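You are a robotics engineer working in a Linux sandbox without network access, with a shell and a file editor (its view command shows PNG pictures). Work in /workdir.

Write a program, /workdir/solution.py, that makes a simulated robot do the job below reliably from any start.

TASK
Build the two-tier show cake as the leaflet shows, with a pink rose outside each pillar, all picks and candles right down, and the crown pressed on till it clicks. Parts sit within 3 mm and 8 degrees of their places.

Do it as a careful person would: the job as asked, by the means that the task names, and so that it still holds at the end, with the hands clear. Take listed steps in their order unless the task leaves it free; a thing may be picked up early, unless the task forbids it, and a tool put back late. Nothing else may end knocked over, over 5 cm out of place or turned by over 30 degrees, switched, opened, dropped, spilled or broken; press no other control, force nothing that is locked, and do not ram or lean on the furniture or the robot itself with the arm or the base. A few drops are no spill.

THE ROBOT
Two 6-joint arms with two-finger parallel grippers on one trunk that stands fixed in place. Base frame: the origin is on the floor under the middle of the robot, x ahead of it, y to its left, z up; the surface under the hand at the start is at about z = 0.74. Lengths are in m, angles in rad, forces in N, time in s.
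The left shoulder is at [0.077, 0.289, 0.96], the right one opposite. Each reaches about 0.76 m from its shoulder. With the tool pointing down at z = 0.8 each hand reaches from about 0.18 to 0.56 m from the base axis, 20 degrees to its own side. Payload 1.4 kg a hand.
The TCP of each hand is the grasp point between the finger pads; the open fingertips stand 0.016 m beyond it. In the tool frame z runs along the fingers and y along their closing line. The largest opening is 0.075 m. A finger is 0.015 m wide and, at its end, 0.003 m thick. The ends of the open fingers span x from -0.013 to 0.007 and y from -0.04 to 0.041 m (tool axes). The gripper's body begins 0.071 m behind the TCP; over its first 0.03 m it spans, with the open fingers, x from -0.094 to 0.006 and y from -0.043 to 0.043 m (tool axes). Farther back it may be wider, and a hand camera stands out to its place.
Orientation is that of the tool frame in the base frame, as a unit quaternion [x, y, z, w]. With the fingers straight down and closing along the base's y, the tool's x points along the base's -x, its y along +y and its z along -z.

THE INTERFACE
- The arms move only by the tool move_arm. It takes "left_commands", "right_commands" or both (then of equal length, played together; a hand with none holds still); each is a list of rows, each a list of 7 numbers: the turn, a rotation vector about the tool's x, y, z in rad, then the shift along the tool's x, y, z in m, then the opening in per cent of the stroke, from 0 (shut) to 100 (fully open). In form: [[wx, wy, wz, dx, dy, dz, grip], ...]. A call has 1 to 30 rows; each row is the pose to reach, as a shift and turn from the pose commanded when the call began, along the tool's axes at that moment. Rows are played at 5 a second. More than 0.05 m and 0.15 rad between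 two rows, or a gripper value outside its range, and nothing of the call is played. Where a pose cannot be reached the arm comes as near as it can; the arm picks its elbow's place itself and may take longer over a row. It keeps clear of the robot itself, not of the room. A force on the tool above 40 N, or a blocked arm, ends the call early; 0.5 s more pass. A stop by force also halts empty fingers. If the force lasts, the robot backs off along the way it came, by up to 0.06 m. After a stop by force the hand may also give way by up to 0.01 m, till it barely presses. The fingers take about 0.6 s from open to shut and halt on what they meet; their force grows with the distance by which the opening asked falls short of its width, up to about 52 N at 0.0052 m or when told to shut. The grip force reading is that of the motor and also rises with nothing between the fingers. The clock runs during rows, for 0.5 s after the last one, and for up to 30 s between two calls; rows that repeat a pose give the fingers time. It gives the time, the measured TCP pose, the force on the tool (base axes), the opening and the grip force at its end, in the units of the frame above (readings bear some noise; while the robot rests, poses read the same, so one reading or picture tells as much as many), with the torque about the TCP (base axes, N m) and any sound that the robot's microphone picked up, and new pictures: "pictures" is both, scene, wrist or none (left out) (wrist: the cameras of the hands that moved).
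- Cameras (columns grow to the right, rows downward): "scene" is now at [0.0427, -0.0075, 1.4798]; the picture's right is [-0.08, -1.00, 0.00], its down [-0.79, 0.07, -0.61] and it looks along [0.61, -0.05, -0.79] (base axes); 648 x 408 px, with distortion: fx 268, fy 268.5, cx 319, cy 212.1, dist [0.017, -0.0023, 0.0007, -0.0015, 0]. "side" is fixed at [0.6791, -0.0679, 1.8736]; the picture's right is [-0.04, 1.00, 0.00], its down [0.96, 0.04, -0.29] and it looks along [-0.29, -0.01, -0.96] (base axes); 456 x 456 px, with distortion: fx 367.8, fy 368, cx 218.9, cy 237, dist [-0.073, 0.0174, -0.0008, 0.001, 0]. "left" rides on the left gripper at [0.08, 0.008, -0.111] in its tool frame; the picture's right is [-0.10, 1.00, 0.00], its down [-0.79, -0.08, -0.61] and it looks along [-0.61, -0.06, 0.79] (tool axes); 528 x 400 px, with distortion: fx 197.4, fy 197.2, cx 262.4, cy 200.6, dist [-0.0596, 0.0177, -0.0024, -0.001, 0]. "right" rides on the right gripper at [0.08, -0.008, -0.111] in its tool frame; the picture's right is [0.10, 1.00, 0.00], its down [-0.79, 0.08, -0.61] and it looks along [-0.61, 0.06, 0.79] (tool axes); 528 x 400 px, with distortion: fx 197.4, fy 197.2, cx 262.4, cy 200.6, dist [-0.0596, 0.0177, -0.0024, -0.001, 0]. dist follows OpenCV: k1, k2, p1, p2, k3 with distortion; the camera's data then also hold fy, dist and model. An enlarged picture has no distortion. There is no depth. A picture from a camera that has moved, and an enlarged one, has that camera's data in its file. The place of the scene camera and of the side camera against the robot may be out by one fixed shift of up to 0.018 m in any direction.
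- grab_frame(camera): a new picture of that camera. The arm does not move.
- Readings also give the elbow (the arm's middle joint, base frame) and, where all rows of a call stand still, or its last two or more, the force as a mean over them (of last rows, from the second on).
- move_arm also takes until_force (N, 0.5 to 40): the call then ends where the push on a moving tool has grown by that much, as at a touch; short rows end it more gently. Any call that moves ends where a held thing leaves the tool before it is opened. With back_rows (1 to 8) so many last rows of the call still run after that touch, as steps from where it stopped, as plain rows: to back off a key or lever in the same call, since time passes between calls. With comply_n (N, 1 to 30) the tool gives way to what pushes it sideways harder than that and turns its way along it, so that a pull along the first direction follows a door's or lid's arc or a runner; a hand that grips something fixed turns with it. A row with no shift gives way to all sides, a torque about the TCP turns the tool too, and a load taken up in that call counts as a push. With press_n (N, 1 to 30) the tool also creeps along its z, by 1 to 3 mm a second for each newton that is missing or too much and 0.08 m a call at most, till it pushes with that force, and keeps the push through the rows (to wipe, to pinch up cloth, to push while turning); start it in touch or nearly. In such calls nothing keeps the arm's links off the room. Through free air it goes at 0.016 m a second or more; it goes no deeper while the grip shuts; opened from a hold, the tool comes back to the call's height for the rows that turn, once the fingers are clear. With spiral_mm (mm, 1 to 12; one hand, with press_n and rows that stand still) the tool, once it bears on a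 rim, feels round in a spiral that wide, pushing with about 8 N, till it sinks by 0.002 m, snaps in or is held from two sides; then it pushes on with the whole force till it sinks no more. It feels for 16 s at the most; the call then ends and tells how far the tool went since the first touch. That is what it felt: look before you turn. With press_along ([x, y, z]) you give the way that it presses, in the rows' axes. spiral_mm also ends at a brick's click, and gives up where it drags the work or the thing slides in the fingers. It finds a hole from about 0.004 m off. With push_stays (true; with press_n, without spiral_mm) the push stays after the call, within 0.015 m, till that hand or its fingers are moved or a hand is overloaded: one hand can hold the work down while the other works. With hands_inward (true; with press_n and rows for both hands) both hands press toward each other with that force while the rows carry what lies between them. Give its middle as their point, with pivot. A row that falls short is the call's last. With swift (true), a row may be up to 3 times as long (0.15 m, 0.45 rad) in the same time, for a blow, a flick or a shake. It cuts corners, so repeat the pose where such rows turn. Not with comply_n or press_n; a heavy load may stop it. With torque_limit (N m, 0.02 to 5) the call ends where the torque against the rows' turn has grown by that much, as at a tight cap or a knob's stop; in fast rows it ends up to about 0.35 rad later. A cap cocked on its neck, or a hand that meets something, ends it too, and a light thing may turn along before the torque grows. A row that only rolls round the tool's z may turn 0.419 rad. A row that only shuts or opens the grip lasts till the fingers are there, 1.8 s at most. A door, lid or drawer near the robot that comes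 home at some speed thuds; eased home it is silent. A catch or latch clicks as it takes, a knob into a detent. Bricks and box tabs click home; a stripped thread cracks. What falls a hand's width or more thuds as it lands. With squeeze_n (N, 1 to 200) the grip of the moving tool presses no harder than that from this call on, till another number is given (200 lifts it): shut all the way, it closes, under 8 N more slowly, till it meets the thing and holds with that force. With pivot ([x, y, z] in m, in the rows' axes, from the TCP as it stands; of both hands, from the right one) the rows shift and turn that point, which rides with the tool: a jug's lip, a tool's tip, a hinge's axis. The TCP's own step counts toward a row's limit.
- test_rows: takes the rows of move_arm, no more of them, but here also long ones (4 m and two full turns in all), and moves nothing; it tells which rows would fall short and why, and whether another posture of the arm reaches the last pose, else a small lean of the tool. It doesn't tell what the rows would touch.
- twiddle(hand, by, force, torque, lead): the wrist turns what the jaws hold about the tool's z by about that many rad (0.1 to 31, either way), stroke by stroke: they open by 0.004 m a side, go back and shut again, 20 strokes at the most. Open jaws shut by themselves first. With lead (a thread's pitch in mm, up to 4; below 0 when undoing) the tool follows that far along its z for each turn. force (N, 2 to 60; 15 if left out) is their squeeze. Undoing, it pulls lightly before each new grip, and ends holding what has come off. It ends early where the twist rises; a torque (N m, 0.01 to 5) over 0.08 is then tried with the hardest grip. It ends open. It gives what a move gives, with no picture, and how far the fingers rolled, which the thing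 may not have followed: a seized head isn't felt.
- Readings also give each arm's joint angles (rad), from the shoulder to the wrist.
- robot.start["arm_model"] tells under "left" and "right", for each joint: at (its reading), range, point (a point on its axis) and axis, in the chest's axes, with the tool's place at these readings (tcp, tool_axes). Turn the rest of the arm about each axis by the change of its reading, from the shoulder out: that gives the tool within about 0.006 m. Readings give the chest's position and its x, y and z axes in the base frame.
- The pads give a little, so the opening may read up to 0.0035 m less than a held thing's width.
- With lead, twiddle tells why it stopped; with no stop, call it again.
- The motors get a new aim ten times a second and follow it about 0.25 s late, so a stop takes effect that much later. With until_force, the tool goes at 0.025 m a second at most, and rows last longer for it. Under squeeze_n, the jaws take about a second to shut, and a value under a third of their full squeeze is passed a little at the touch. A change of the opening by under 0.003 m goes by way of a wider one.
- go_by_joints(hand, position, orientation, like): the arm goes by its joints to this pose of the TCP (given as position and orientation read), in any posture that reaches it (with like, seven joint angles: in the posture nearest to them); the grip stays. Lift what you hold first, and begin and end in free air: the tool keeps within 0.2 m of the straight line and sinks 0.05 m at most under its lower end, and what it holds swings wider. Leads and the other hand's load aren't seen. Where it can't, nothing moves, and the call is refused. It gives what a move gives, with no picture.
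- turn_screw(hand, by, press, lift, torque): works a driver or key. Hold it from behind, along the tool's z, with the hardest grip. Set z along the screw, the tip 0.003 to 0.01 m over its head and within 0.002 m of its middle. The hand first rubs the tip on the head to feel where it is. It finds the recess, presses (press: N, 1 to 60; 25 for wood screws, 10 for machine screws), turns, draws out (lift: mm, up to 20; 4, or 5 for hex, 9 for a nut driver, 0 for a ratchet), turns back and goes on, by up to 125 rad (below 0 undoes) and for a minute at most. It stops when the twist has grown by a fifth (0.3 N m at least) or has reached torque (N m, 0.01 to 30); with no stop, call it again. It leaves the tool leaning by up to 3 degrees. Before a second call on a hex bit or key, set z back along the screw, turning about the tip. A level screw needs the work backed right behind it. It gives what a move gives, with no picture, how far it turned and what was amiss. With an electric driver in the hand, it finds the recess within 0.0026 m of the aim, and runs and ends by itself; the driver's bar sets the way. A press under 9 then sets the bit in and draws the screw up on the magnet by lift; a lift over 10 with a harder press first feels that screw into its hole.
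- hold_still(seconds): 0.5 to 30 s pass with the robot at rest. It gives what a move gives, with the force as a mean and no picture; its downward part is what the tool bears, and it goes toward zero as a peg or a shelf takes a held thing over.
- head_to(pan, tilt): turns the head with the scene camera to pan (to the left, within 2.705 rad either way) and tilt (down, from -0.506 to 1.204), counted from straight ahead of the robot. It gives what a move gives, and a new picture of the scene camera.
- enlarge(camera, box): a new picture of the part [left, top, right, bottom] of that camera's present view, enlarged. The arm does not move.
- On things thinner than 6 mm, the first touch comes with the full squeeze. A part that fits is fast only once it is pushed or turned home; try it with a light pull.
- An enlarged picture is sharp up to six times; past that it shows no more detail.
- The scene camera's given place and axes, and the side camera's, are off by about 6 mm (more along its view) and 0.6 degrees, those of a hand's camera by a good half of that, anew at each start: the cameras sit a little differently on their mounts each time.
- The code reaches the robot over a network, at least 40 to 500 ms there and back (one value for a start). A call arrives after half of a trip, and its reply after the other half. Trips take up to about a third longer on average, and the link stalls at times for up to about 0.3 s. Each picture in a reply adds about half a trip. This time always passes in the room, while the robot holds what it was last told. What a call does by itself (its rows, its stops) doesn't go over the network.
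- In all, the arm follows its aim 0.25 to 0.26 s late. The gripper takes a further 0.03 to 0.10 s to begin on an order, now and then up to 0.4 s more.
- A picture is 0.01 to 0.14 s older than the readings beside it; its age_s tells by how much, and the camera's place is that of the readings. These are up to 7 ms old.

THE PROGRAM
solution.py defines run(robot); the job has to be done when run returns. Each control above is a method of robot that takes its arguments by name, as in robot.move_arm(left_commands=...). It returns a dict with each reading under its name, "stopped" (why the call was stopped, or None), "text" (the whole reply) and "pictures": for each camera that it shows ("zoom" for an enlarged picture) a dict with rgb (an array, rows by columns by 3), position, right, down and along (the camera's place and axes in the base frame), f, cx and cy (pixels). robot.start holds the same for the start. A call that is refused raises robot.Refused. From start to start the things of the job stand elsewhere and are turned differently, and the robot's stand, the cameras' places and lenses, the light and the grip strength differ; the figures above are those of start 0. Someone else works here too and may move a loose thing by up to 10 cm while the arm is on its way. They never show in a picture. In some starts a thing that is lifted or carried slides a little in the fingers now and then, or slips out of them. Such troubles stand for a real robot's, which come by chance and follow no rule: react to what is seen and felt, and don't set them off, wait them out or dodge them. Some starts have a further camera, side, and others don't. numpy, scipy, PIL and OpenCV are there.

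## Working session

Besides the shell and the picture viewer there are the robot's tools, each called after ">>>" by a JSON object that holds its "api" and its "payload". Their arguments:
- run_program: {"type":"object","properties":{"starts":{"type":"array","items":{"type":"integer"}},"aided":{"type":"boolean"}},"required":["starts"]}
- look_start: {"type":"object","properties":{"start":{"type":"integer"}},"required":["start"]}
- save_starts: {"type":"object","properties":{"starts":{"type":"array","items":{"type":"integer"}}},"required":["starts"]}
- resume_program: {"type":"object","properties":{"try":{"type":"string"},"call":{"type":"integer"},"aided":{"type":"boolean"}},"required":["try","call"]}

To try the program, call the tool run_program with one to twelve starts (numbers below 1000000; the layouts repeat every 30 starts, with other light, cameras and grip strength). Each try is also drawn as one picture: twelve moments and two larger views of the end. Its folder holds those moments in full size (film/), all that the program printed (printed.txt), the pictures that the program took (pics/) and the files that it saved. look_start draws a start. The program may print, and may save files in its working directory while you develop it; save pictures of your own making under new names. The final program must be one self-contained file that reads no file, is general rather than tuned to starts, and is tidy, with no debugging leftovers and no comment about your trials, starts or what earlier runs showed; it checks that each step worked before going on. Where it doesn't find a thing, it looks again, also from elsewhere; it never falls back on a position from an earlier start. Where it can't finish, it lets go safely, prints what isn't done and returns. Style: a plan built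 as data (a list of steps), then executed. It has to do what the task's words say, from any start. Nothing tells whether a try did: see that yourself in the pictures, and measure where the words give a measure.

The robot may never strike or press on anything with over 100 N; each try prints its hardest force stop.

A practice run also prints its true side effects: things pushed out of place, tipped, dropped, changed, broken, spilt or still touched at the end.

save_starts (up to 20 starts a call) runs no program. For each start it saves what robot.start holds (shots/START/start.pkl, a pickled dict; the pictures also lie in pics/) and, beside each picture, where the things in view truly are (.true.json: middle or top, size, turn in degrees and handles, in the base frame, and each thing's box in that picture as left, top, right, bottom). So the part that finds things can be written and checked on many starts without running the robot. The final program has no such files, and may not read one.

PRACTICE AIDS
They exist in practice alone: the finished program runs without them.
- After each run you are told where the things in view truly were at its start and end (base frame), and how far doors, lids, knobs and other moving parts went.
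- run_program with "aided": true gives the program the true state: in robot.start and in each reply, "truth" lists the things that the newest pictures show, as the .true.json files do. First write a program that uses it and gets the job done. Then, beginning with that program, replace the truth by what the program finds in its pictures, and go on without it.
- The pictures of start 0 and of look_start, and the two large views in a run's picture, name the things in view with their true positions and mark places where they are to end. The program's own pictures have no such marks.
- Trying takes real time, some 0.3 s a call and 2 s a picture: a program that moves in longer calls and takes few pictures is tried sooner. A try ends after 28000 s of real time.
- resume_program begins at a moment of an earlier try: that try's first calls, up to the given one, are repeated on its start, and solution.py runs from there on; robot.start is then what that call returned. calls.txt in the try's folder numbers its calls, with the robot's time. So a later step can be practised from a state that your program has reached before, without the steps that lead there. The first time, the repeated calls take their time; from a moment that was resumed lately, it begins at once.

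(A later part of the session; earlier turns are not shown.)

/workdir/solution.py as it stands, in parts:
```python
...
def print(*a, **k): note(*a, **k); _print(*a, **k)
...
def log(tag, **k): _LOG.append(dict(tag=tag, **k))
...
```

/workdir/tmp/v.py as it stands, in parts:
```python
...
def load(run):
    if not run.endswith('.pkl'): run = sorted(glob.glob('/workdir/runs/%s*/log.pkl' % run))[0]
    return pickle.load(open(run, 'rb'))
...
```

>>> {"api": "run_program", "payload": {"starts": [117,71,73,75,49,66], "aided": true}}

```text
start 117: the program ran to its end; ended at 817 s after 682 calls; force stops 0; side effects: none; picture: runs/040_start117/film.png
truly, at the start (base frame, m): lower cake tier middle [0.484, -0.005, 0.773], turned -83.0 degrees; pink sugar rose middle [0.371, 0.333, 0.774], turned -98.0 degrees; yellow sugar rose middle [0.363, 0.275, 0.774], turned -98.0 degrees; yellow sugar rose middle [0.355, 0.218, 0.774], turned -98.0 degrees; pink sugar rose middle [0.428, 0.325, 0.774], turned -98.0 degrees; yellow sugar rose middle [0.421, 0.267, 0.774], turned -98.0 degrees; yellow sugar rose middle [0.413, 0.21, 0.774], turned -98.0 degrees; pink sugar rose middle [0.486, 0.317, 0.774], turned -98.0 degrees; yellow sugar rose middle [0.478, 0.26, 0.774], turned -98.0 degrees; yellow sugar rose middle [0.47, 0.202, 0.774], turned -98.0 degrees; cake pillar middle [0.543, 0.309, 0.785], turned -98.0 degrees; cake pillar middle [0.536, 0.252, 0.785], turned -98.0 degrees; cake pillar middle [0.528, 0.194, 0.785], turned -98.0 degrees; upper cake tier middle [0.521, -0.346, 0.804], turned -99.0 degrees; blue cake candle middle [0.374, -0.256, 0.778], turned -99.0 degrees; blue cake candle middle [0.367, -0.299, 0.778], turned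 -99.0 degrees
truly, at the end (base frame, m): lower cake tier middle [0.484, -0.005, 0.773], turned -83.0 degrees; pink sugar rose middle [0.371, 0.333, 0.774], turned -98.0 degrees; yellow sugar rose middle [0.363, 0.275, 0.774], turned -98.0 degrees; yellow sugar rose middle [0.355, 0.218, 0.774], turned -98.0 degrees; pink sugar rose middle [0.428, 0.325, 0.774], turned -98.0 degrees; yellow sugar rose middle [0.421, 0.267, 0.774], turned -98.0 degrees; yellow sugar rose middle [0.413, 0.21, 0.774], turned -98.0 degrees; pink sugar rose middle [0.486, 0.317, 0.774], turned -98.0 degrees; yellow sugar rose middle [0.478, 0.26, 0.774], turned -98.0 degrees; yellow sugar rose middle [0.47, 0.202, 0.774], turned -98.0 degrees; cake pillar middle [0.543, 0.309, 0.785], turned -98.0 degrees; cake pillar middle [0.536, 0.252, 0.785], turned -98.0 degrees; cake pillar middle [0.528, 0.194, 0.785], turned -98.0 degrees; upper cake tier middle [0.521, -0.346, 0.804], turned -99.0 degrees; blue cake candle middle [0.374, -0.256, 0.778], turned -99.0 degrees; blue cake candle middle [0.367, -0.299, 0.778], turned -99.0 degrees
e a.any() or a.all()
   @ 84 ValueError [('calibrate', 1050), ('note', 1794)]
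left calibrated 11 3 True [0.2, 0.1, -3.5] [0.5 0.3 0.5 0.8 0.2 0.6 0.4 0.2 0.8 0.5 0.3]
right calibrated 11 3 True [2.5, 0.6, 15.4] [0.4 0.4 0.7 0.4 0.8 1.1 0.7 0.5 1.1 0.6 0.6]
Trouble: The truth value of an array with more than one element is ambiguous. Use a.any() or a.all()
   @ 169 ValueError [('calibrate', 1050), ('note', 1794)]
left calibrated 11 3 True [0.2, -0.1, -3.4] [0.5 0.1 0.5 0.6 0.3 0.4 0.3 0.4 0.7 0.5 0.2]
right calibrated 11 3 True [2.3, 0.4, 15.5] [0.8 0.5 0.8 0.5 0.8 1.1 0.7 0.6 1.  0.7 0.6]
Trouble: The truth value of an array with more than one element is ambiguous. Use a.any() or a.all()
   @ 254 ValueError [('calibrate', 1050), ('note', 1794)]
left calibrated 11 3 True [0.3, 0.1, -3.4] [0.5 0.4 0.4 0.7 0.5 0.6 0.3 0.3 0.8 0.4 0.5]
right calibrated 11 3 True [2.3, 0.5, 15.4] [0.4 0.5 0.8 0.6 0.9 1.3 0.9 0.4 0.9 0.5 0.5]
Trouble: The truth value of an array with more than one element is ambiguous. Use a.any() or a.all()
   @ 339 ValueError [('calibrate', 1050), ('note', 1794)]
left calibrated 11 3 True [0.5, 0.0, -3.4] [0.6 0.4 0.5 0.6 0.4 0.4 0.4 0.4 0.6 0.3 0.3]
right calibrated 11 3 True [2.4, 0.6, 15.5] [0.5 0.3 0.7 0.5 0.8 1.1 0.7 0.4 1.  0.4 0.6]
Trouble: The truth value of an array with more than one element is ambiguous. Use a.any() or a.all()
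   @ 424 ValueError [('calibrate', 1050), ('note', 1794)]
left calibrated 11 3 True [0.3, -0.1, -3.5] [0.5 0.2 0.4 0.7 0.3 0.5 0.3 0.5 0.7 0.6 0.6]
right calibrated 11 3 True [2.3, 0.4, 15.5] [0.5 0.5 0.6 0.7 0.9 1.2 0.7 0.4 0.9 0.7 0.6]
Trouble: The truth value of an array with more than one element is ambiguous. Use a.any() or a.all()
   @ 509 ValueError [('calibrate', 1050), ('note', 1794)]
left calibrated 11 3 True [0.4, 0.2, -3.5] [0.4 0.3 0.6 0.7 0.4 0.6 0.3 0.5 0.7 0.4 0.2]
right calibrated 11 3 True [2.4, 0.5, 15.4] [0.6 0.4 0.7 0.6 0.8 1.1 0.9 0.5 0.9 0.7 0.5]
Trouble: The truth value of an array with more than one element is ambiguous. Use a.any() or a.all()
   @ 594 ValueError [('calibrate', 1050), ('note', 1794)]
left calibrated 11 3 True [0.3, 0.0, -3.5] [0.5 0.2 0.5 0.7 0.4 0.5 0.4 0.4 0.7 0.4 0.4]
right calibrated 11 3 True [2.4, 0.4, 15.4] [0.7 0.3 0.6 0.5 0.8 0.9 0.8 0.3 1.1 0.8 0.4]
Trouble: The truth value of an array with more than one element is ambiguous. Use a.any() or a.all()
   @ 679 ValueError [('calibrate', 1050), ('note', 1794)]
Not done: calibrate the arms
cpu 79 calls 682 t 815.9

start 71: the program ran to its end; ended at 1096 s after 682 calls; force stops 0; side effects: none; picture: runs/040_start71/film.png
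truly, at the start (base frame, m): lower cake tier middle [0.474, 0.007, 0.773], turned -83.0 degrees; pink sugar rose middle [0.366, 0.332, 0.774], turned -95.0 degrees; yellow sugar rose middle [0.361, 0.274, 0.774], turned -95.0 degrees; yellow sugar rose middle [0.356, 0.216, 0.774], turned -95.0 degrees; pink sugar rose middle [0.424, 0.327, 0.774], turned -95.0 degrees; yellow sugar rose middle [0.419, 0.269, 0.774], turned -95.0 degrees; yellow sugar rose middle [0.414, 0.211, 0.774], turned -95.0 degrees; pink sugar rose middle [0.481, 0.322, 0.774], turned -95.0 degrees; yellow sugar rose middle [0.476, 0.264, 0.774], turned -95.0 degrees; yellow sugar rose middle [0.471, 0.206, 0.774], turned -95.0 degrees; cake pillar middle [0.539, 0.317, 0.785], turned -95.0 degrees; cake pillar middle [0.534, 0.259, 0.785], turned -95.0 degrees; cake pillar middle [0.529, 0.201, 0.785], turned -95.0 degrees; upper cake tier middle [0.528, -0.295, 0.804], turned -78.0 degrees; blue cake candle middle [0.359, -0.263, 0.778], turned -78.0 degrees; blue cake candle middle [0.368, -0.306, 0.778], turned -78.0 degrees
truly, at the end (base frame, m): lower cake tier middle [0.474, 0.007, 0.773], turned -83.0 degrees; pink sugar rose middle [0.366, 0.332, 0.774], turned -95.0 degrees; yellow sugar rose middle [0.361, 0.274, 0.774], turned -95.0 degrees; yellow sugar rose middle [0.356, 0.216, 0.774], turned -95.0 degrees; pink sugar rose middle [0.424, 0.327, 0.774], turned -95.0 degrees; yellow sugar rose middle [0.419, 0.269, 0.774], turned -95.0 degrees; yellow sugar rose middle [0.414, 0.211, 0.774], turned -95.0 degrees; pink sugar rose middle [0.481, 0.322, 0.774], turned -95.0 degrees; yellow sugar rose middle [0.476, 0.264, 0.774], turned -95.0 degrees; yellow sugar rose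 middle [0.471, 0.206, 0.774], turned -95.0 degrees; cake pillar middle [0.539, 0.317, 0.785], turned -95.0 degrees; cake pillar middle [0.534, 0.259, 0.785], turned -95.0 degrees; cake pillar middle [0.529, 0.201, 0.785], turned -95.0 degrees; upper cake tier middle [0.528, -0.295, 0.804], turned -78.0 degrees; blue cake candle middle [0.359, -0.263, 0.778], turned -78.0 degrees; blue cake candle middle [0.368, -0.306, 0.778], turned -78.0 degrees
uous. Use a.any() or a.all()
   @ 84 ValueError [('calibrate', 1050), ('note', 1794)]
left calibrated 11 3 True [2.2, 2.4, 14.2] [0.5 0.5 0.4 0.9 0.9 1.1 1.  0.4 0.9 0.6 0.8]
right calibrated 11 3 True [0.3, 0.9, 4.3] [0.5 0.4 1.  0.6 0.9 1.5 1.1 0.6 1.  0.9 0.6]
Trouble: The truth value of an array with more than one element is ambiguous. Use a.any() or a.all()
   @ 169 ValueError [('calibrate', 1050), ('note', 1794)]
left calibrated 11 3 True [2.0, 2.3, 14.2] [0.5 0.4 0.6 0.7 0.8 1.2 0.7 0.5 0.8 0.6 0.6]
right calibrated 11 3 True [0.3, 0.7, 4.3] [0.9 0.6 0.9 0.6 0.8 1.5 1.2 0.5 1.  0.8 0.6]
Trouble: The truth value of an array with more than one element is ambiguous. Use a.any() or a.all()
   @ 254 ValueError [('calibrate', 1050), ('note', 1794)]
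left calibrated 11 3 True [2.1, 2.2, 14.1] [0.4 0.2 0.5 0.7 0.8 1.1 0.6 0.4 0.8 0.7 0.5]
right calibrated 11 3 True [0.3, 0.8, 4.2] [0.6 0.6 0.9 0.5 0.8 1.4 1.4 0.4 1.1 0.9 0.7]
Trouble: The truth value of an array with more than one element is ambiguous. Use a.any() or a.all()
   @ 339 ValueError [('calibrate', 1050), ('note', 1794)]
left calibrated 11 3 True [2.1, 2.4, 14.2] [0.4 0.5 0.4 0.7 0.7 1.1 0.7 0.6 0.7 0.5 0.7]
right calibrated 11 3 True [0.4, 0.7, 4.3] [0.5 0.5 0.8 0.5 1.  1.4 1.5 0.4 1.  1.  0.9]
Trouble: The truth value of an array with more than one element is ambiguous. Use a.any() or a.all()
   @ 424 ValueError [('calibrate', 1050), ('note', 1794)]
left calibrated 11 3 True [2.2, 2.3, 14.2] [0.4 0.5 0.5 0.7 0.7 0.9 1.  0.3 0.7 0.6 0.7]
right calibrated 11 3 True [0.4, 0.8, 4.3] [0.6 0.7 0.9 0.5 1.1 1.4 1.2 0.5 0.8 0.8 0.8]
Trouble: The truth value of an array with more than one element is ambiguous. Use a.any() or a.all()
   @ 509 ValueError [('calibrate', 1050), ('note', 1794)]
left calibrated 11 3 True [2.0, 2.5, 14.1] [0.5 0.5 0.5 0.7 0.7 1.  0.9 0.6 0.9 0.5 0.5]
right calibrated 11 3 True [0.2, 0.8, 4.2] [0.6 0.6 0.9 0.6 0.8 1.4 1.4 0.5 1.  1.  0.5]
Trouble: The truth value of an array with more than one element is ambiguous. Use a.any() or a.all()
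   @ 594 ValueError [('calibrate', 1050), ('note', 1794)]
left calibrated 11 3 True [1.9, 2.4, 14.2] [0.5 0.5 0.6 0.6 0.7 1.  0.8 0.4 0.8 0.4 0.7]
right calibrated 11 3 True [0.5, 0.8, 4.3] [0.5 0.7 0.9 0.6 0.8 1.5 1.  0.4 1.  0.8 0.5]
Trouble: The truth value of an array with more than one element is ambiguous. Use a.any() or a.all()
   @ 679 ValueError [('calibrate', 1050), ('note', 1794)]
Not done: calibrate the arms
cpu 89 calls 682 t 1092.7

start 73: the program ran to its end; ended at 829 s after 682 calls; force stops 0; side effects: none; picture: runs/040_start73/film.png
truly, at the start (base frame, m): lower cake tier middle [0.51, 0.012, 0.773], turned -86.0 degrees; pink sugar rose middle [0.363, 0.336, 0.774], turned -90.0 degrees; yellow sugar rose middle [0.363, 0.278, 0.774], turned -90.0 degrees; yellow sugar rose middle [0.363, 0.22, 0.774], turned -90.0 degrees; pink sugar rose middle [0.421, 0.337, 0.774], turned -90.0 degrees; yellow sugar rose middle [0.421, 0.279, 0.774], turned -90.0 degrees; yellow sugar rose middle [0.421, 0.221, 0.774], turned -90.0 degrees; pink sugar rose middle [0.479, 0.337, 0.774], turned -90.0 degrees; yellow sugar rose middle [0.479, 0.279, 0.774], turned -90.0 degrees; yellow sugar rose middle [0.479, 0.221, 0.774], turned -90.0 degrees; cake pillar middle [0.537, 0.337, 0.785], turned -90.0 degrees; cake pillar middle [0.537, 0.279, 0.785], turned -90.0 degrees; cake pillar middle [0.537, 0.221, 0.785], turned -90.0 degrees; upper cake tier middle [0.527, -0.351, 0.804], turned -106.0 degrees; blue cake candle middle [0.392, -0.244, 0.778], turned -106.0 degrees; blue cake candle middle [0.38, -0.286, 0.778], turned -106.0 degrees
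truly, at the end (base frame, m): lower cake tier middle [0.51, 0.012, 0.773], turned -86.0 degrees; pink sugar rose middle [0.363, 0.336, 0.774], turned -90.0 degrees; yellow sugar rose middle [0.363, 0.278, 0.774], turned -90.0 degrees; yellow sugar rose middle [0.363, 0.22, 0.774], turned -90.0 degrees; pink sugar rose middle [0.421, 0.337, 0.774], turned -90.0 degrees; yellow sugar rose middle [0.421, 0.279, 0.774], turned -90.0 degrees; yellow sugar rose middle [0.421, 0.221, 0.774], turned -90.0 degrees; pink sugar rose middle [0.479, 0.337, 0.774], turned -90.0 degrees; yellow sugar rose middle [0.479, 0.279, 0.774], turned -90.0 degrees; yellow sugar rose middle [0.479, 0.221, 0.774], turned -90.0 degrees; cake pillar middle [0.537, 0.337, 0.785], turned -90.0 degrees; cake pillar middle [0.537, 0.279, 0.785], turned -90.0 degrees; cake pillar middle [0.537, 0.221, 0.785], turned -90.0 degrees; upper cake tier middle [0.527, -0.351, 0.804], turned -106.0 degrees; blue cake candle middle [0.392, -0.244, 0.778], turned -106.0 degrees; blue cake candle middle [0.38, -0.286, 0.778], turned -106.0 degrees
guous. Use a.any() or a.all()
   @ 84 ValueError [('calibrate', 1050), ('note', 1794)]
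left calibrated 11 3 True [3.1, 3.1, 8.0] [0.5 0.4 0.4 0.8 0.9 1.3 1.1 0.8 1.  1.3 0.5]
right calibrated 11 3 True [-0.5, 0.9, 5.0] [0.4 1.  0.9 0.6 1.7 1.9 1.7 0.9 1.2 0.7 0.6]
Trouble: The truth value of an array with more than one element is ambiguous. Use a.any() or a.all()
   @ 169 ValueError [('calibrate', 1050), ('note', 1794)]
left calibrated 11 3 True [3.3, 3.0, 8.0] [0.3 0.7 0.6 0.8 1.  1.1 1.6 0.6 0.9 0.6 0.6]
right calibrated 11 3 True [-0.4, 1.0, 5.0] [0.7 0.6 1.  0.7 1.5 1.8 1.7 0.8 1.2 0.7 0.8]
Trouble: The truth value of an array with more than one element is ambiguous. Use a.any() or a.all()
   @ 254 ValueError [('calibrate', 1050), ('note', 1794)]
left calibrated 11 3 True [3.2, 3.1, 8.0] [0.4 0.5 0.8 0.8 1.1 1.5 1.1 1.  1.  0.7 0.6]
right calibrated 11 3 True [-0.5, 1.0, 5.0] [0.6 0.7 0.9 0.6 1.5 1.8 1.8 0.9 1.3 0.8 0.6]
Trouble: The truth value of an array with more than one element is ambiguous. Use a.any() or a.all()
   @ 339 ValueError [('calibrate', 1050), ('note', 1794)]
left calibrated 11 3 True [3.1, 3.0, 8.0] [0.4 0.4 0.5 1.  0.9 1.5 1.1 0.8 1.  0.9 0.5]
right calibrated 11 3 True [-0.6, 1.1, 5.0] [0.6 0.6 1.  0.5 1.6 1.9 1.7 0.8 1.3 0.9 0.6]
Trouble: The truth value of an array with more than one element is ambiguous. Use a.any() or a.all()
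   @ 424 ValueError [('calibrate', 1050), ('note', 1794)]
left calibrated 11 3 True [3.2, 3.2, 8.0] [0.4 0.5 0.5 0.7 1.1 1.4 1.2 0.9 1.1 1.  0.6]
right calibrated 11 3 True [-0.4, 1.0, 4.9] [0.6 0.8 1.  0.6 1.5 2.  1.6 0.6 1.2 0.9 0.8]
Trouble: The truth value of an array with more than one element is ambiguous. Use a.any() or a.all()
   @ 509 ValueError [('calibrate', 1050), ('note', 1794)]
left calibrated 11 3 True [3.2, 3.0, 8.0] [0.4 0.5 0.5 0.9 1.1 1.8 1.  1.  0.9 1.1 0.6]
right calibrated 11 3 True [-0.4, 1.1, 5.1] [0.6 0.6 1.  0.7 1.6 1.9 1.5 0.9 1.1 0.8 0.8]
Trouble: The truth value of an array with more than one element is ambiguous. Use a.any() or a.all()
   @ 594 ValueError [('calibrate', 1050), ('note', 1794)]
left calibrated 11 3 True [3.2, 3.0, 8.0] [0.3 0.4 0.5 0.8 1.  1.5 1.1 0.9 1.  0.8 0.5]
right calibrated 11 3 True [-0.6, 1.1, 5.0] [0.6 0.7 1.  0.7 1.6 1.9 1.6 0.6 1.3 0.8 0.5]
Trouble: The truth value of an array with more than one element is ambiguous. Use a.any() or a.all()
   @ 679 ValueError [('calibrate', 1050), ('note', 1794)]
Not done: calibrate the arms
cpu 90 calls 682 t 828.2

start 75: the program ran to its end; ended at 842 s after 682 calls; force stops 0; side effects: none; picture: runs/040_start75/film.png
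truly, at the start (base frame, m): lower cake tier middle [0.507, -0.03, 0.773], turned -91.0 degrees; pink sugar rose middle [0.344, 0.309, 0.774], turned -77.0 degrees; yellow sugar rose middle [0.357, 0.253, 0.774], turned -77.0 degrees; yellow sugar rose middle [0.37, 0.196, 0.774], turned -77.0 degrees; pink sugar rose middle [0.4, 0.322, 0.774], turned -77.0 degrees; yellow sugar rose middle [0.413, 0.266, 0.774], turned -77.0 degrees; yellow sugar rose middle [0.426, 0.209, 0.774], turned -77.0 degrees; pink sugar rose middle [0.457, 0.335, 0.774], turned -77.0 degrees; yellow sugar rose middle [0.47, 0.279, 0.774], turned -77.0 degrees; yellow sugar rose middle [0.483, 0.222, 0.774], turned -77.0 degrees; cake pillar middle [0.513, 0.348, 0.785], turned -77.0 degrees; cake pillar middle [0.526, 0.292, 0.785], turned -77.0 degrees; cake pillar middle [0.539, 0.235, 0.785], turned -77.0 degrees; upper cake tier middle [0.495, -0.29, 0.804], turned -92.0 degrees; blue cake candle middle [0.339, -0.217, 0.778], turned -92.0 degrees; blue cake candle middle [0.337, -0.261, 0.778], turned -92.0 degrees
truly, at the end (base frame, m): lower cake tier middle [0.507, -0.03, 0.773], turned -91.0 degrees; pink sugar rose middle [0.344, 0.309, 0.774], turned -77.0 degrees; yellow sugar rose middle [0.357, 0.253, 0.774], turned -77.0 degrees; yellow sugar rose middle [0.37, 0.196, 0.774], turned -77.0 degrees; pink sugar rose middle [0.4, 0.322, 0.774], turned -77.0 degrees; yellow sugar rose middle [0.413, 0.266, 0.774], turned -77.0 degrees; yellow sugar rose middle [0.426, 0.209, 0.774], turned -77.0 degrees; pink sugar rose middle [0.457, 0.335, 0.774], turned -77.0 degrees; yellow sugar rose middle [0.47, 0.279, 0.774], turned -77.0 degrees; yellow sugar rose middle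 [0.483, 0.222, 0.774], turned -77.0 degrees; cake pillar middle [0.513, 0.348, 0.785], turned -77.0 degrees; cake pillar middle [0.526, 0.292, 0.785], turned -77.0 degrees; cake pillar middle [0.539, 0.235, 0.785], turned -77.0 degrees; upper cake tier middle [0.495, -0.29, 0.804], turned -92.0 degrees; blue cake candle middle [0.339, -0.217, 0.778], turned -92.0 degrees; blue cake candle middle [0.337, -0.261, 0.778], turned -92.0 degrees
guous. Use a.any() or a.all()
   @ 84 ValueError [('calibrate', 1050), ('note', 1794)]
left calibrated 11 3 True [2.7, 4.7, 9.9] [0.4 0.5 0.5 0.6 1.1 1.7 0.8 0.6 1.  0.5 0.7]
right calibrated 11 3 True [-0.7, 4.9, 7.5] [0.3 0.6 0.7 0.7 0.8 1.3 1.1 0.5 1.  0.9 0.5]
Trouble: The truth value of an array with more than one element is ambiguous. Use a.any() or a.all()
   @ 169 ValueError [('calibrate', 1050), ('note', 1794)]
left calibrated 11 3 True [2.8, 4.7, 9.9] [0.3 0.5 0.6 0.4 1.2 1.3 1.3 0.8 1.1 0.5 0.4]
right calibrated 11 3 True [-0.6, 4.9, 7.5] [0.6 0.5 0.8 0.8 0.8 1.3 1.1 0.7 0.9 1.4 0.7]
Trouble: The truth value of an array with more than one element is ambiguous. Use a.any() or a.all()
   @ 254 ValueError [('calibrate', 1050), ('note', 1794)]
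left calibrated 11 3 True [2.7, 4.9, 9.9] [0.4 0.4 0.6 0.4 1.  1.4 0.8 0.5 1.  0.5 0.5]
right calibrated 11 3 True [-0.8, 5.0, 7.5] [0.5 0.3 0.7 0.7 0.8 1.4 0.9 0.5 0.9 0.9 0.5]
Trouble: The truth value of an array with more than one element is ambiguous. Use a.any() or a.all()
   @ 339 ValueError [('calibrate', 1050), ('note', 1794)]
left calibrated 11 3 True [2.5, 4.8, 9.9] [0.3 0.4 0.6 0.5 0.9 1.4 1.  0.7 1.  0.4 0.5]
right calibrated 11 3 True [-0.7, 5.0, 7.4] [0.4 0.3 0.6 0.6 1.  1.5 0.9 0.8 1.  0.8 0.5]
Trouble: The truth value of an array with more than one element is ambiguous. Use a.any() or a.all()
   @ 424 ValueError [('calibrate', 1050), ('note', 1794)]
left calibrated 11 3 True [2.6, 4.9, 9.9] [0.2 0.5 0.7 0.5 1.1 1.3 1.  0.6 1.1 0.5 0.5]
right calibrated 11 3 True [-0.7, 4.8, 7.4] [0.4 0.7 0.7 0.7 0.7 1.2 1.1 0.6 1.  0.7 0.6]
Trouble: The truth value of an array with more than one element is ambiguous. Use a.any() or a.all()
   @ 509 ValueError [('calibrate', 1050), ('note', 1794)]
left calibrated 11 3 True [2.6, 4.8, 9.9] [0.4 0.4 0.5 0.5 0.9 1.2 1.  0.5 1.  0.7 0.4]
right calibrated 11 3 True [-0.7, 4.8, 7.4] [0.4 0.6 0.6 0.7 0.6 1.1 1.1 0.5 0.9 0.6 0.8]
Trouble: The truth value of an array with more than one element is ambiguous. Use a.any() or a.all()
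   @ 594 ValueError [('calibrate', 1050), ('note', 1794)]
left calibrated 11 3 True [2.7, 4.8, 9.9] [0.7 0.5 0.5 0.6 1.  1.4 0.9 0.5 0.9 0.6 0.4]
right calibrated 11 3 True [-0.8, 4.9, 7.5] [0.4 0.3 0.7 0.6 0.8 1.4 0.8 0.7 1.  0.7 0.7]
Trouble: The truth value of an array with more than one element is ambiguous. Use a.any() or a.all()
   @ 679 ValueError [('calibrate', 1050), ('note', 1794)]
Not done: calibrate the arms
cpu 93 calls 682 t 840.3

start 49: the program ran to its end; ended at 819 s after 682 calls; force stops 0; side effects: none; picture: runs/040_start49/film.png
truly, at the start (base frame, m): lower cake tier middle [0.523, -0.005, 0.773], turned -93.0 degrees; pink sugar rose middle [0.365, 0.312, 0.774], turned -88.0 degrees; yellow sugar rose middle [0.368, 0.254, 0.774], turned -88.0 degrees; yellow sugar rose middle [0.37, 0.196, 0.774], turned -88.0 degrees; pink sugar rose middle [0.423, 0.314, 0.774], turned -88.0 degrees; yellow sugar rose middle [0.426, 0.256, 0.774], turned -88.0 degrees; yellow sugar rose middle [0.428, 0.198, 0.774], turned -88.0 degrees; pink sugar rose middle [0.481, 0.317, 0.774], turned -88.0 degrees; yellow sugar rose middle [0.484, 0.259, 0.774], turned -88.0 degrees; yellow sugar rose middle [0.486, 0.201, 0.774], turned -88.0 degrees; cake pillar middle [0.539, 0.319, 0.785], turned -88.0 degrees; cake pillar middle [0.542, 0.261, 0.785], turned -88.0 degrees; cake pillar middle [0.544, 0.203, 0.785], turned -88.0 degrees; upper cake tier middle [0.484, -0.313, 0.804], turned -106.0 degrees; blue cake candle middle [0.349, -0.205, 0.778], turned -106.0 degrees; blue cake candle middle [0.337, -0.248, 0.778], turned -106.0 degrees
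truly, at the end (base frame, m): lower cake tier middle [0.523, -0.005, 0.773], turned -93.0 degrees; pink sugar rose middle [0.365, 0.312, 0.774], turned -88.0 degrees; yellow sugar rose middle [0.368, 0.254, 0.774], turned -88.0 degrees; yellow sugar rose middle [0.37, 0.196, 0.774], turned -88.0 degrees; pink sugar rose middle [0.423, 0.314, 0.774], turned -88.0 degrees; yellow sugar rose middle [0.426, 0.256, 0.774], turned -88.0 degrees; yellow sugar rose middle [0.428, 0.198, 0.774], turned -88.0 degrees; pink sugar rose middle [0.481, 0.317, 0.774], turned -88.0 degrees; yellow sugar rose middle [0.484, 0.259, 0.774], turned -88.0 degrees; yellow sugar rose middle [0.486, 0.201, 0.774], turned -88.0 degrees; cake pillar middle [0.539, 0.319, 0.785], turned -88.0 degrees; cake pillar middle [0.542, 0.261, 0.785], turned -88.0 degrees; cake pillar middle [0.544, 0.203, 0.785], turned -88.0 degrees; upper cake tier middle [0.484, -0.313, 0.804], turned -106.0 degrees; blue cake candle middle [0.349, -0.205, 0.778], turned -106.0 degrees; blue cake candle middle [0.337, -0.248, 0.778], turned -106.0 degrees
Use a.any() or a.all()
   @ 84 ValueError [('calibrate', 1050), ('note', 1794)]
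left calibrated 11 3 True [1.7, 4.2, 3.1] [0.2 0.2 0.4 0.6 0.5 0.7 0.6 0.4 0.5 0.5 0.1]
right calibrated 11 3 True [-0.1, 0.3, -0.6] [0.6 0.6 0.8 0.7 1.6 2.  1.5 0.7 1.4 0.7 0.5]
Trouble: The truth value of an array with more than one element is ambiguous. Use a.any() or a.all()
   @ 169 ValueError [('calibrate', 1050), ('note', 1794)]
left calibrated 11 3 True [1.7, 4.3, 3.0] [0.2 0.2 0.4 0.6 0.4 0.6 0.3 0.6 0.5 0.3 0.4]
right calibrated 11 3 True [-0.3, 0.2, -0.5] [0.6 0.6 0.8 0.7 1.4 1.8 1.3 0.8 1.  1.  0.5]
Trouble: The truth value of an array with more than one element is ambiguous. Use a.any() or a.all()
   @ 254 ValueError [('calibrate', 1050), ('note', 1794)]
left calibrated 11 3 True [1.7, 4.4, 3.0] [0.3 0.4 0.4 0.5 0.5 0.6 0.5 0.3 0.5 0.3 0.3]
right calibrated 11 3 True [-0.2, 0.4, -0.5] [0.5 0.4 0.8 0.6 1.4 1.6 1.7 0.7 1.2 0.7 0.7]
Trouble: The truth value of an array with more than one element is ambiguous. Use a.any() or a.all()
   @ 339 ValueError [('calibrate', 1050), ('note', 1794)]
left calibrated 11 3 True [1.8, 4.1, 3.0] [0.4 0.3 0.4 0.7 0.4 0.5 0.6 0.4 0.5 0.4 0.2]
right calibrated 11 3 True [-0.2, 0.2, -0.5] [0.5 0.7 0.8 0.6 1.4 1.7 1.5 0.7 1.2 0.6 0.7]
Trouble: The truth value of an array with more than one element is ambiguous. Use a.any() or a.all()
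   @ 424 ValueError [('calibrate', 1050), ('note', 1794)]
left calibrated 11 3 True [1.6, 4.3, 3.0] [0.3 0.2 0.3 0.5 0.4 0.5 0.4 0.6 0.6 0.5 0.3]
right calibrated 11 3 True [-0.3, 0.1, -0.5] [0.4 0.8 0.8 0.5 1.4 1.7 1.5 0.6 1.3 0.8 0.6]
Trouble: The truth value of an array with more than one element is ambiguous. Use a.any() or a.all()
   @ 509 ValueError [('calibrate', 1050), ('note', 1794)]
left calibrated 11 3 True [1.6, 4.4, 3.1] [0.3 0.4 0.5 0.5 0.4 0.6 0.7 0.4 0.7 0.5 0.3]
right calibrated 11 3 True [-0.1, 0.4, -0.5] [0.5 0.4 0.9 0.7 1.3 1.7 1.5 0.7 1.3 0.6 0.7]
Trouble: The truth value of an array with more than one element is ambiguous. Use a.any() or a.all()
   @ 594 ValueError [('calibrate', 1050), ('note', 1794)]
left calibrated 11 3 True [1.8, 4.3, 3.1] [0.2 0.4 0.4 0.5 0.5 0.7 0.5 0.4 0.6 0.3 0.5]
right calibrated 11 3 True [-0.3, 0.2, -0.5] [0.4 0.6 0.8 0.6 1.2 1.8 1.3 0.7 1.1 0.8 0.6]
Trouble: The truth value of an array with more than one element is ambiguous. Use a.any() or a.all()
   @ 679 ValueError [('calibrate', 1050), ('note', 1794)]
Not done: calibrate the arms
cpu 95 calls 682 t 818.5

start 66: the program ran to its end; ended at 853 s after 682 calls; force stops 0; side effects: none; picture: runs/040_start66/film.png
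truly, at the start (base frame, m): lower cake tier middle [0.533, 0.005, 0.773], turned -86.0 degrees; pink sugar rose middle [0.369, 0.315, 0.774], turned -91.0 degrees; yellow sugar rose middle [0.368, 0.257, 0.774], turned -91.0 degrees; yellow sugar rose middle [0.367, 0.199, 0.774], turned -91.0 degrees; pink sugar rose middle [0.427, 0.314, 0.774], turned -91.0 degrees; yellow sugar rose middle [0.426, 0.256, 0.774], turned -91.0 degrees; yellow sugar rose middle [0.425, 0.198, 0.774], turned -91.0 degrees; pink sugar rose middle [0.485, 0.313, 0.774], turned -91.0 degrees; yellow sugar rose middle [0.484, 0.255, 0.774], turned -91.0 degrees; yellow sugar rose middle [0.483, 0.197, 0.774], turned -91.0 degrees; cake pillar middle [0.543, 0.312, 0.785], turned -91.0 degrees; cake pillar middle [0.542, 0.254, 0.785], turned -91.0 degrees; cake pillar middle [0.541, 0.196, 0.785], turned -91.0 degrees; upper cake tier middle [0.492, -0.302, 0.804], turned -76.0 degrees; blue cake candle middle [0.321, -0.276, 0.778], turned -76.0 degrees; blue cake candle middle [0.332, -0.318, 0.778], turned -76.0 degrees
truly, at the end (base frame, m): lower cake tier middle [0.533, 0.005, 0.773], turned -86.0 degrees; pink sugar rose middle [0.369, 0.315, 0.774], turned -91.0 degrees; yellow sugar rose middle [0.368, 0.257, 0.774], turned -91.0 degrees; yellow sugar rose middle [0.367, 0.199, 0.774], turned -91.0 degrees; pink sugar rose middle [0.427, 0.314, 0.774], turned -91.0 degrees; yellow sugar rose middle [0.426, 0.256, 0.774], turned -91.0 degrees; yellow sugar rose middle [0.425, 0.198, 0.774], turned -91.0 degrees; pink sugar rose middle [0.485, 0.313, 0.774], turned -91.0 degrees; yellow sugar rose middle [0.484, 0.255, 0.774], turned -91.0 degrees; yellow sugar rose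 middle [0.483, 0.197, 0.774], turned -91.0 degrees; cake pillar middle [0.543, 0.312, 0.785], turned -91.0 degrees; cake pillar middle [0.542, 0.254, 0.785], turned -91.0 degrees; cake pillar middle [0.541, 0.196, 0.785], turned -91.0 degrees; upper cake tier middle [0.492, -0.302, 0.804], turned -76.0 degrees; blue cake candle middle [0.321, -0.276, 0.778], turned -76.0 degrees; blue cake candle middle [0.332, -0.318, 0.778], turned -76.0 degrees
s. Use a.any() or a.all()
   @ 84 ValueError [('calibrate', 1050), ('note', 1794)]
left calibrated 11 3 True [2.7, 2.2, -0.0] [0.4 0.6 0.4 0.7 1.2 1.3 1.4 0.6 1.  0.4 0.3]
right calibrated 11 3 True [0.3, 0.5, -3.8] [0.3 0.4 0.9 0.6 1.2 1.6 1.1 0.6 0.9 1.1 0.3]
Trouble: The truth value of an array with more than one element is ambiguous. Use a.any() or a.all()
   @ 169 ValueError [('calibrate', 1050), ('note', 1794)]
left calibrated 11 3 True [2.6, 2.2, 0.0] [0.5 0.6 0.5 0.7 1.2 1.6 1.5 0.6 1.1 0.8 0.4]
right calibrated 11 3 True [0.3, 0.4, -3.8] [0.4 0.5 0.7 0.5 1.1 1.2 1.1 0.4 0.9 0.6 0.3]
Trouble: The truth value of an array with more than one element is ambiguous. Use a.any() or a.all()
   @ 254 ValueError [('calibrate', 1050), ('note', 1794)]
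left calibrated 11 3 True [2.9, 1.9, 0.0] [0.4 0.5 0.7 0.8 1.1 1.4 1.2 0.7 0.8 0.7 0.4]
right calibrated 11 3 True [0.4, 0.4, -3.8] [0.4 0.5 0.8 0.5 0.9 1.1 1.1 0.5 1.  0.5 0.4]
Trouble: The truth value of an array with more than one element is ambiguous. Use a.any() or a.all()
   @ 339 ValueError [('calibrate', 1050), ('note', 1794)]
left calibrated 11 3 True [2.7, 2.1, -0.0] [0.5 0.5 0.6 0.6 1.2 1.5 1.3 0.6 0.9 0.8 0.4]
right calibrated 11 3 True [0.4, 0.5, -3.8] [0.3 0.4 0.8 0.6 1.1 1.4 1.1 0.7 0.9 0.4 0.3]
Trouble: The truth value of an array with more than one element is ambiguous. Use a.any() or a.all()
   @ 424 ValueError [('calibrate', 1050), ('note', 1794)]
left calibrated 11 3 True [2.9, 2.2, -0.0] [0.3 0.8 0.4 0.7 1.2 1.7 1.1 0.9 0.9 0.6 0.5]
right calibrated 11 3 True [0.5, 0.3, -3.8] [0.5 0.6 0.7 0.7 0.9 1.3 1.2 0.5 1.  0.5 0.4]
Trouble: The truth value of an array with more than one element is ambiguous. Use a.any() or a.all()
   @ 509 ValueError [('calibrate', 1050), ('note', 1794)]
left calibrated 11 3 True [2.9, 2.1, 0.0] [0.4 0.7 0.5 0.6 1.  1.4 1.1 0.6 1.1 0.6 0.5]
right calibrated 11 3 True [0.6, 0.2, -3.8] [0.6 0.5 0.7 0.6 1.1 1.2 1.3 0.4 1.  0.5 0.4]
Trouble: The truth value of an array with more than one element is ambiguous. Use a.any() or a.all()
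   @ 594 ValueError [('calibrate', 1050), ('note', 1794)]
left calibrated 11 3 True [2.7, 2.1, -0.0] [0.7 0.6 0.6 0.6 0.9 1.4 1.3 0.6 0.9 0.8 0.4]
right calibrated 11 3 True [0.5, 0.4, -3.8] [0.4 0.4 0.7 0.6 1.1 1.4 1.1 0.4 1.  0.8 0.5]
Trouble: The truth value of an array with more than one element is ambiguous. Use a.any() or a.all()
   @ 679 ValueError [('calibrate', 1050), ('note', 1794)]
Not done: calibrate the arms
cpu 90 calls 682 t 851.6
```

```bash
cd /workdir && cp final.py solution.py && python - <<'EOF'
import glob,pickle,numpy as np
for s in (71,73,75,49,66):
    for f in sorted(glob.glob('runs/0[23]*_start%d/log.pkl'%s)):
        L=pickle.load(open(f,'rb'))
        print(f.split('/')[1],[(e['hand'],(e['shift']@e['mount'][1]*1e3).round(1).tolist()) for e in L if e['tag']=='cal'])
EOF
grep -h "calibrated\|joined" runs/039_*/dbg.txt | cut -c1-150
```

```text
033_start71 [('left', [0.0, 0.0, 0.0]), ('left', [2.1, 2.6, 14.2]), ('right', [0.8, 0.5, 4.3])]
029_start49 [('left', [1.5, 3.9, 3.2]), ('right', [0.1, 0.1, -0.6])]
033_start66 [('left', [2.9, 1.9, 0.0]), ('right', [0.7, 0.3, -3.9])]grep: runs/039_*/dbg.txt: No such file or directory
```

```bash
cd /workdir && md5sum solution.py final.py && grep -nE "note\(|log\(|open\(|pickle|_pk" solution.py
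```

```text
9033b89b172571534e488149bc43862e  solution.py
9033b89b172571534e488149bc43862e  final.py
398:        light = np.log(self.view.rgb.astype(np.float32) + 12)
464:        gaps[np.abs(np.log(areas[:, None] / spots[:, 2])) > 0.7] = np.inf
502:    found = [(mark, None) for mark in marks[np.abs(np.log(spots[:, 2] / areas)) < 0.9]]
```

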